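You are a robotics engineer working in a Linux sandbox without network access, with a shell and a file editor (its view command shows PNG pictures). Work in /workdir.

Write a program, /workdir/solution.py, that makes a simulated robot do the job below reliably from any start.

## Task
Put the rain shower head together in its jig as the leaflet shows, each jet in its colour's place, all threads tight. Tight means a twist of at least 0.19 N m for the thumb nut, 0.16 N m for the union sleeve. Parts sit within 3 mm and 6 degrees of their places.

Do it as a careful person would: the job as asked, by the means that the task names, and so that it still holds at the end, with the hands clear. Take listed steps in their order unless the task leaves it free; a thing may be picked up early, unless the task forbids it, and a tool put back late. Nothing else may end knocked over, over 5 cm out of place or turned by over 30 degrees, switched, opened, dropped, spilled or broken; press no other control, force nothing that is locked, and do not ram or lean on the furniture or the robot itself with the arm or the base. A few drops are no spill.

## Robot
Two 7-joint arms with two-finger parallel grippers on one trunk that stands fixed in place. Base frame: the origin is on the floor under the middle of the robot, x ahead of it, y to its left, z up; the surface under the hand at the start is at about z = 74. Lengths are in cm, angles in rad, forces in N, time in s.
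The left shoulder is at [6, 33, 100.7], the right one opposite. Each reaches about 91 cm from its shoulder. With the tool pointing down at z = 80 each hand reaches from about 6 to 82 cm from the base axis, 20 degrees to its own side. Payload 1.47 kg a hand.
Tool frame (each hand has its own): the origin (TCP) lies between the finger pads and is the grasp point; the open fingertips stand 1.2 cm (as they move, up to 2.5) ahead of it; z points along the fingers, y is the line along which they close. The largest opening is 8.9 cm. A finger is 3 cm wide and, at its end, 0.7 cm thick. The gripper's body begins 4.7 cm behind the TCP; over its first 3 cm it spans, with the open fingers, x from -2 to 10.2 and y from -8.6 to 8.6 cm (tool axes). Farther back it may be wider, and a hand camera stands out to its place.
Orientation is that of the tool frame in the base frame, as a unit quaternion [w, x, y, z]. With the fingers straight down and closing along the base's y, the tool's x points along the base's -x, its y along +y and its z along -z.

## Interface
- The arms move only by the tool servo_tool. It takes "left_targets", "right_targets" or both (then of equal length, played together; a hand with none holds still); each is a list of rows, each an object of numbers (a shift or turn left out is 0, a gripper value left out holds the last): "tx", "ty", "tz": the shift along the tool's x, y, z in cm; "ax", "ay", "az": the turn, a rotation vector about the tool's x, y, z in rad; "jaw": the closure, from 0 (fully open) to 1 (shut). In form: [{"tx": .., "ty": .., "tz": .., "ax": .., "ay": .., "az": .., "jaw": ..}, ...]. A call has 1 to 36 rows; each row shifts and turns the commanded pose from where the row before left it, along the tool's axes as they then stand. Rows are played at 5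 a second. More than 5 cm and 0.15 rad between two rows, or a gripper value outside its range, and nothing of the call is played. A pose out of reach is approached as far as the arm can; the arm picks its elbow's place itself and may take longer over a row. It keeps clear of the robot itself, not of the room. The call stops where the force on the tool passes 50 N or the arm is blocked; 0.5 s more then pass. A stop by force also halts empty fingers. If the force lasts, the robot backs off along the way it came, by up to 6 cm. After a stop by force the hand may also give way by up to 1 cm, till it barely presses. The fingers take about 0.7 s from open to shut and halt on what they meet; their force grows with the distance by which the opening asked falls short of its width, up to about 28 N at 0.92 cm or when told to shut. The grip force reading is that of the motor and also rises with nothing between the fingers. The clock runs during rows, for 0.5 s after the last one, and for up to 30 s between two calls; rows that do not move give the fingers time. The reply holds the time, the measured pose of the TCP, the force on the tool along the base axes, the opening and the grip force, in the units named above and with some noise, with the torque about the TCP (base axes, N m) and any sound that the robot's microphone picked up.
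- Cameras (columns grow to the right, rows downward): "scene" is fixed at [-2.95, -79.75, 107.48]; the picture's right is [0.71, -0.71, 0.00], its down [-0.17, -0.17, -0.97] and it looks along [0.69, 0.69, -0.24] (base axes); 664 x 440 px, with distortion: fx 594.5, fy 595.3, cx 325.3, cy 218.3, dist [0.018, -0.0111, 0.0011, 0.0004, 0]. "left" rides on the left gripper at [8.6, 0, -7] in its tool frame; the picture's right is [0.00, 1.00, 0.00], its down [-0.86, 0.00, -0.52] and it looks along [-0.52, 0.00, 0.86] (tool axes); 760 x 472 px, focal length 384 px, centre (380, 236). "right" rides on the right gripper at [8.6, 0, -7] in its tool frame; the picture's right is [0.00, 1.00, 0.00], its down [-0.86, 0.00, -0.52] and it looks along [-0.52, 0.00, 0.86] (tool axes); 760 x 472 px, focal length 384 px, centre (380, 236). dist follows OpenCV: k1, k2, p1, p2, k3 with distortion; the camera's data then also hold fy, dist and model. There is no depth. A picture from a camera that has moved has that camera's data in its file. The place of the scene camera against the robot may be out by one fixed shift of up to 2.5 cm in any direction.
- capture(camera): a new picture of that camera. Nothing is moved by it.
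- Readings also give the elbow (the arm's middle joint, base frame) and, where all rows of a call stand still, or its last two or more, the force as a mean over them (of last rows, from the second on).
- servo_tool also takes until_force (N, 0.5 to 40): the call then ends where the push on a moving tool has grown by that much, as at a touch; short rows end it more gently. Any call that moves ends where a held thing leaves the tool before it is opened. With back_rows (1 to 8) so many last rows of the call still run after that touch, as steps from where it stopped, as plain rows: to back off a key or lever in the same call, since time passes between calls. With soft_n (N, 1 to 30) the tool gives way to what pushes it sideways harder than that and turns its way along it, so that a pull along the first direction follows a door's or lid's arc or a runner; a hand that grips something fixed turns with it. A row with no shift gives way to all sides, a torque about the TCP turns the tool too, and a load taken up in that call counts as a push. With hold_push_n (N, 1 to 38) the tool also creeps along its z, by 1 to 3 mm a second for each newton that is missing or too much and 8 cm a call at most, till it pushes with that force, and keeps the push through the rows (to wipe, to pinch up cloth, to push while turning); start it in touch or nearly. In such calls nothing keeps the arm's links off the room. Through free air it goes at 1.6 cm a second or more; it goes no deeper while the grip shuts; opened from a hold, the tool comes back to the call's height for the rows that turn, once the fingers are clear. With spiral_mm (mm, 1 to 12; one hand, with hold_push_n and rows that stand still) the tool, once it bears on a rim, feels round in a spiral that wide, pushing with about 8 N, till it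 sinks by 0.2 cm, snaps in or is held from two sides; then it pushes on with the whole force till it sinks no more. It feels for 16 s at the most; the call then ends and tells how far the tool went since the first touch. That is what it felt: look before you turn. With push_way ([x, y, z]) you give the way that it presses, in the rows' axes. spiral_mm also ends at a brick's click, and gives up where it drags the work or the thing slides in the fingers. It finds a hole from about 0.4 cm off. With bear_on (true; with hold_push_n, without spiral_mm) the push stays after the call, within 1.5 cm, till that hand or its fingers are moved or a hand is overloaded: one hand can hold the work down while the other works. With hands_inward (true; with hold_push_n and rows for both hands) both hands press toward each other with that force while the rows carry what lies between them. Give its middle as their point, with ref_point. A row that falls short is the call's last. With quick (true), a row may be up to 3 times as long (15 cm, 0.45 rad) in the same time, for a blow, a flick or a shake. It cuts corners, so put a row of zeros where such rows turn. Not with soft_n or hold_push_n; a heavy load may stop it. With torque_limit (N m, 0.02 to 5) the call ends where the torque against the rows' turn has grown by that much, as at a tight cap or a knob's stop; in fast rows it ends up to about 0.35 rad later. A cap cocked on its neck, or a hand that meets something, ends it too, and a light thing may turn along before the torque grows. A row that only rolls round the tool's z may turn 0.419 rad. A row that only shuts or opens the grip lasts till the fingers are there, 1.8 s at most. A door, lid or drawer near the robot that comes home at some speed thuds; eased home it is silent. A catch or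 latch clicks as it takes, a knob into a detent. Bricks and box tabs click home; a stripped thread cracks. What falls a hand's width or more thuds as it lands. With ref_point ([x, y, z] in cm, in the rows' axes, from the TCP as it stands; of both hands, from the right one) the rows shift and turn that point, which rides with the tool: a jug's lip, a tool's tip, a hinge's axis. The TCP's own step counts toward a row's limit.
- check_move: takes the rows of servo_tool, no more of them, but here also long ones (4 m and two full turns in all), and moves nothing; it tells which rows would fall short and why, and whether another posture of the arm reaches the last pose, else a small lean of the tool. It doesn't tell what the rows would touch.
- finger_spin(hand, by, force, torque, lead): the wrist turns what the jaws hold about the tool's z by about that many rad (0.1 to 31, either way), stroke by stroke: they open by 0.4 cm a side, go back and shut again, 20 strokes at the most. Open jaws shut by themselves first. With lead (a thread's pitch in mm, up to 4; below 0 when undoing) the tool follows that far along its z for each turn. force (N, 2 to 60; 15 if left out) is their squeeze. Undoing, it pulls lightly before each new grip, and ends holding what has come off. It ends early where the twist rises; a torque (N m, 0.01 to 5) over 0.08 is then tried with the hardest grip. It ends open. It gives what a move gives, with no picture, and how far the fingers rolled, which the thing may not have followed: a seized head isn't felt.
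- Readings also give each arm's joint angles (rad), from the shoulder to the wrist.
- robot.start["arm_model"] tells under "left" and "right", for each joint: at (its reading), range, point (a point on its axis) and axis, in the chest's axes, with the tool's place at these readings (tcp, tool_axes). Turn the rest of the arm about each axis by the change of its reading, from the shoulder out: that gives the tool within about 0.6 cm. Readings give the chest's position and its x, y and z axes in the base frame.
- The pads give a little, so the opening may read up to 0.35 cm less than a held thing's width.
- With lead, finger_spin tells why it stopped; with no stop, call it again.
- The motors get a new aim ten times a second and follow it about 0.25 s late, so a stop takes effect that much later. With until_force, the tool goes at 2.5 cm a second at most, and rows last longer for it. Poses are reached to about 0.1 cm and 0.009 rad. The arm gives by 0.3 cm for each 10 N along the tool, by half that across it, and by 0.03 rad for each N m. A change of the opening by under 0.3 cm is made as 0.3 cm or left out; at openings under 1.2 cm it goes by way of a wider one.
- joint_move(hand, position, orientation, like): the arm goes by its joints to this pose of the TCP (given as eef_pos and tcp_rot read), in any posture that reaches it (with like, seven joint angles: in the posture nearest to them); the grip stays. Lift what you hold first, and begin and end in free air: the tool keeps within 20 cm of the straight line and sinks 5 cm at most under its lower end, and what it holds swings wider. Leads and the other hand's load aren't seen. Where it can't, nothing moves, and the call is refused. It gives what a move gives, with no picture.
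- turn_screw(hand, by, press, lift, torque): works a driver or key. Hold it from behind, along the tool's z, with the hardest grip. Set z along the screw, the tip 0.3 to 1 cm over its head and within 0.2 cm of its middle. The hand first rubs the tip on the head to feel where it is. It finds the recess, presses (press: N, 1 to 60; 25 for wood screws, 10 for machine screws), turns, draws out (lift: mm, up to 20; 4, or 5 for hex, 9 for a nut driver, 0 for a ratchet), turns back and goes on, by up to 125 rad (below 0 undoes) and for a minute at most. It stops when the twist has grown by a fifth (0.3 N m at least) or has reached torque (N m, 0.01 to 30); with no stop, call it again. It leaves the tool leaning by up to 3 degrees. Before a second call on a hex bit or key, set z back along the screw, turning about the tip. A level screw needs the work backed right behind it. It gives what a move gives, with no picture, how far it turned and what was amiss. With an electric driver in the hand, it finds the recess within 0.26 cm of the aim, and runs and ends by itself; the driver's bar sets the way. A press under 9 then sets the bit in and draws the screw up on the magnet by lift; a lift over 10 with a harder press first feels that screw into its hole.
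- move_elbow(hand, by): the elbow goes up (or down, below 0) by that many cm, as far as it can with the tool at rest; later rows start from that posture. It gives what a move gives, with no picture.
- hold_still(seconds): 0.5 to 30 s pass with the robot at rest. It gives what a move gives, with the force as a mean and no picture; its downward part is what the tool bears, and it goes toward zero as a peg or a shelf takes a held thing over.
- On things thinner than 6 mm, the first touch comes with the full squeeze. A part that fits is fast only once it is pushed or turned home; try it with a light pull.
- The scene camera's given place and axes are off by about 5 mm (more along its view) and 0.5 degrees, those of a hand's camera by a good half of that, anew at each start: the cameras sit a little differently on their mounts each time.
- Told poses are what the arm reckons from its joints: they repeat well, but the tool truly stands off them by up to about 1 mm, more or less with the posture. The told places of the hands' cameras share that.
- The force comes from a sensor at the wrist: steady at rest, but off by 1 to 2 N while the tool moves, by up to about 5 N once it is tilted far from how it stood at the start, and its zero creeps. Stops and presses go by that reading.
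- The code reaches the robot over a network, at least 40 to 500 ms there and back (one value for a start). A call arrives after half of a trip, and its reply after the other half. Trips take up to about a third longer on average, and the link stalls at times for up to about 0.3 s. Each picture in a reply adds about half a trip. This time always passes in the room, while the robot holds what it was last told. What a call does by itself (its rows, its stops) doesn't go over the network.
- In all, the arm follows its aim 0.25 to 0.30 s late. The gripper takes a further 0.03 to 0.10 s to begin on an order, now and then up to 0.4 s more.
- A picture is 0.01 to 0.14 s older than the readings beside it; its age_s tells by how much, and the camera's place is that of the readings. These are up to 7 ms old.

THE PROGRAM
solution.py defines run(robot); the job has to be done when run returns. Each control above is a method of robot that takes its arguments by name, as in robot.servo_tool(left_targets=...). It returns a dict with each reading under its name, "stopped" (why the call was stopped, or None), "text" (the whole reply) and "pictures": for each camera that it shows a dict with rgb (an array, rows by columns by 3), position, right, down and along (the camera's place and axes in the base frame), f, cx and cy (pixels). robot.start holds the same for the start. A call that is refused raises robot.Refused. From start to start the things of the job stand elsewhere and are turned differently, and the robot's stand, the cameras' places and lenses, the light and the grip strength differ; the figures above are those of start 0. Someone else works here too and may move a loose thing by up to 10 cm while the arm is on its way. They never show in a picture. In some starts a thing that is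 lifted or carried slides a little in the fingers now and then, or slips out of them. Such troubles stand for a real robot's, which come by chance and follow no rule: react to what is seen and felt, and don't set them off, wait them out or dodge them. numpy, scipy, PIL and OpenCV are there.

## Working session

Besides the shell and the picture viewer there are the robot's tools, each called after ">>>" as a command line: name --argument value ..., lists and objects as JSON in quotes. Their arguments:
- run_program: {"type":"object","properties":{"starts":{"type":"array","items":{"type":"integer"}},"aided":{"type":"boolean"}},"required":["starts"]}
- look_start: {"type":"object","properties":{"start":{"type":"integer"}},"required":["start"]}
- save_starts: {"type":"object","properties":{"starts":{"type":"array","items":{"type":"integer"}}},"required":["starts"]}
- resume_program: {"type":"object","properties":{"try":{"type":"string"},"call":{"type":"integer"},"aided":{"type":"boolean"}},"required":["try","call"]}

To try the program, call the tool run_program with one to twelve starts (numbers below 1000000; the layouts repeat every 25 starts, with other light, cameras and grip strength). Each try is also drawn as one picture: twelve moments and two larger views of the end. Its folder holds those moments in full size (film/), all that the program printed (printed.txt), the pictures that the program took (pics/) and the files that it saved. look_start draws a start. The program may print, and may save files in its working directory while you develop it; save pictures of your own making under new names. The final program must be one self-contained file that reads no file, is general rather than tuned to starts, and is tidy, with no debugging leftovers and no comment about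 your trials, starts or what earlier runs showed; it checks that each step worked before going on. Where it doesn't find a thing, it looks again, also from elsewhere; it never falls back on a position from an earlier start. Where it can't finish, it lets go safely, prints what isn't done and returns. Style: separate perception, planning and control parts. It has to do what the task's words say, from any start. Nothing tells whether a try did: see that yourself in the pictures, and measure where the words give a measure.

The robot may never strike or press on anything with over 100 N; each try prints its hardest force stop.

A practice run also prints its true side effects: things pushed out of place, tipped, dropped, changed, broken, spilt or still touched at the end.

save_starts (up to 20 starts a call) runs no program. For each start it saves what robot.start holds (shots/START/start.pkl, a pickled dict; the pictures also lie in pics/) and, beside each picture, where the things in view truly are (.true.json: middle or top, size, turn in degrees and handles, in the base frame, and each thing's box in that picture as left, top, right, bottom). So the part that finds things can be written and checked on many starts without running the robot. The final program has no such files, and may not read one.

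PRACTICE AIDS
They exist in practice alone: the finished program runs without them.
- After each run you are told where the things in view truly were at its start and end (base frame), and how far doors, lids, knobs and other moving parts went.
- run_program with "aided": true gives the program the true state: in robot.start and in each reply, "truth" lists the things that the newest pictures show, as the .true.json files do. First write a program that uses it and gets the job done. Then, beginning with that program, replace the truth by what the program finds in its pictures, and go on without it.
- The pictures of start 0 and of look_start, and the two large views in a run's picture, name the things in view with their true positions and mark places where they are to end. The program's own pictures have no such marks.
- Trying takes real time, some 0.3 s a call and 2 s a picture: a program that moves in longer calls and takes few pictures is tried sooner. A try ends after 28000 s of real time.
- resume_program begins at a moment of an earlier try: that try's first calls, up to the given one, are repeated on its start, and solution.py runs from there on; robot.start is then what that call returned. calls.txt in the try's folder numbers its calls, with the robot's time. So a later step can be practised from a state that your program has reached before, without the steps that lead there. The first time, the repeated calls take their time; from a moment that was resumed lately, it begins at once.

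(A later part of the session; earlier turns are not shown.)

View /tmp/lim.png

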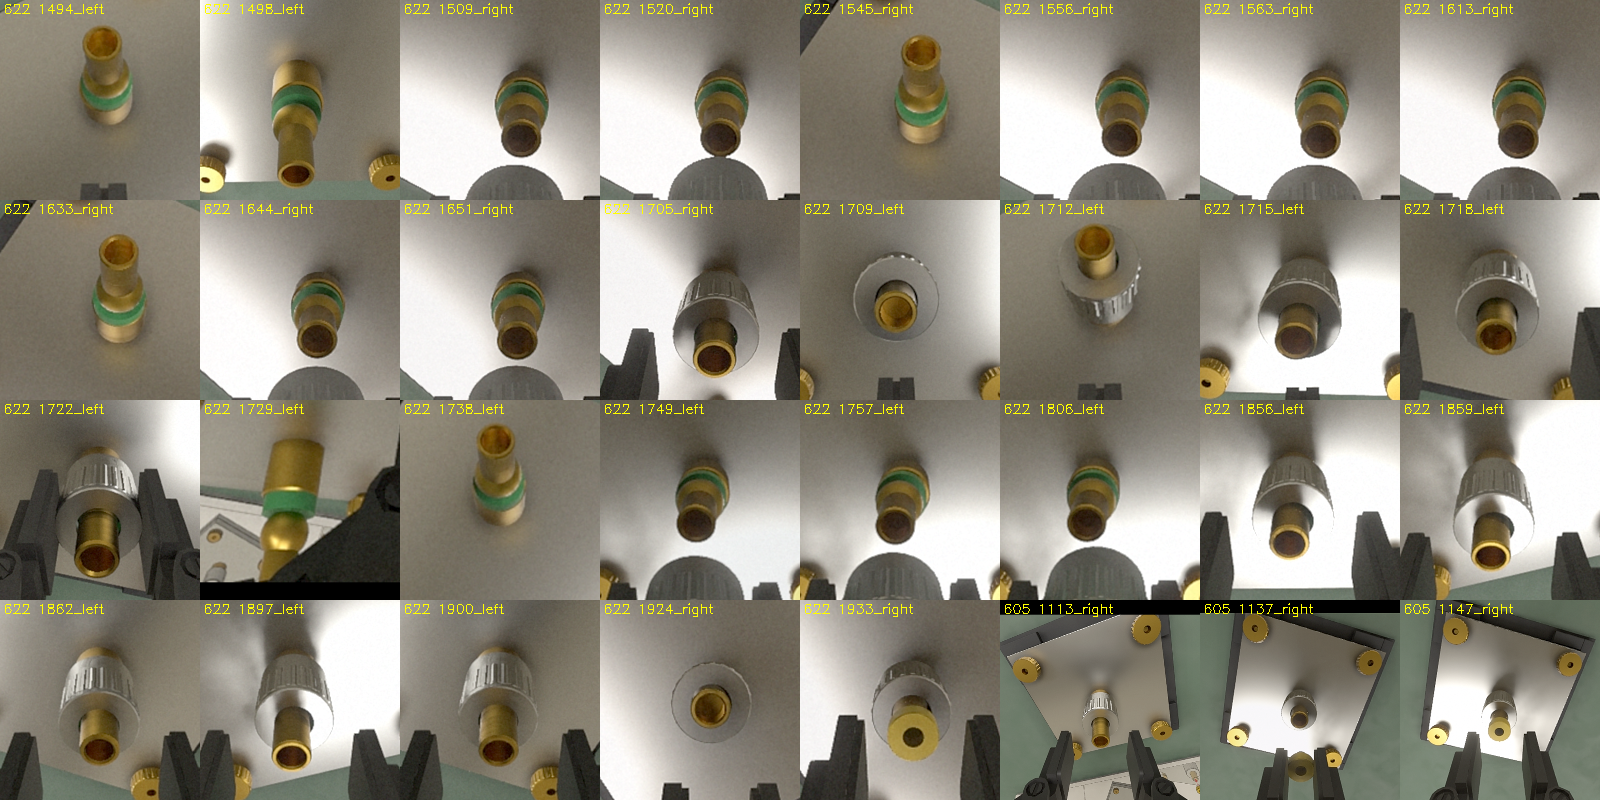

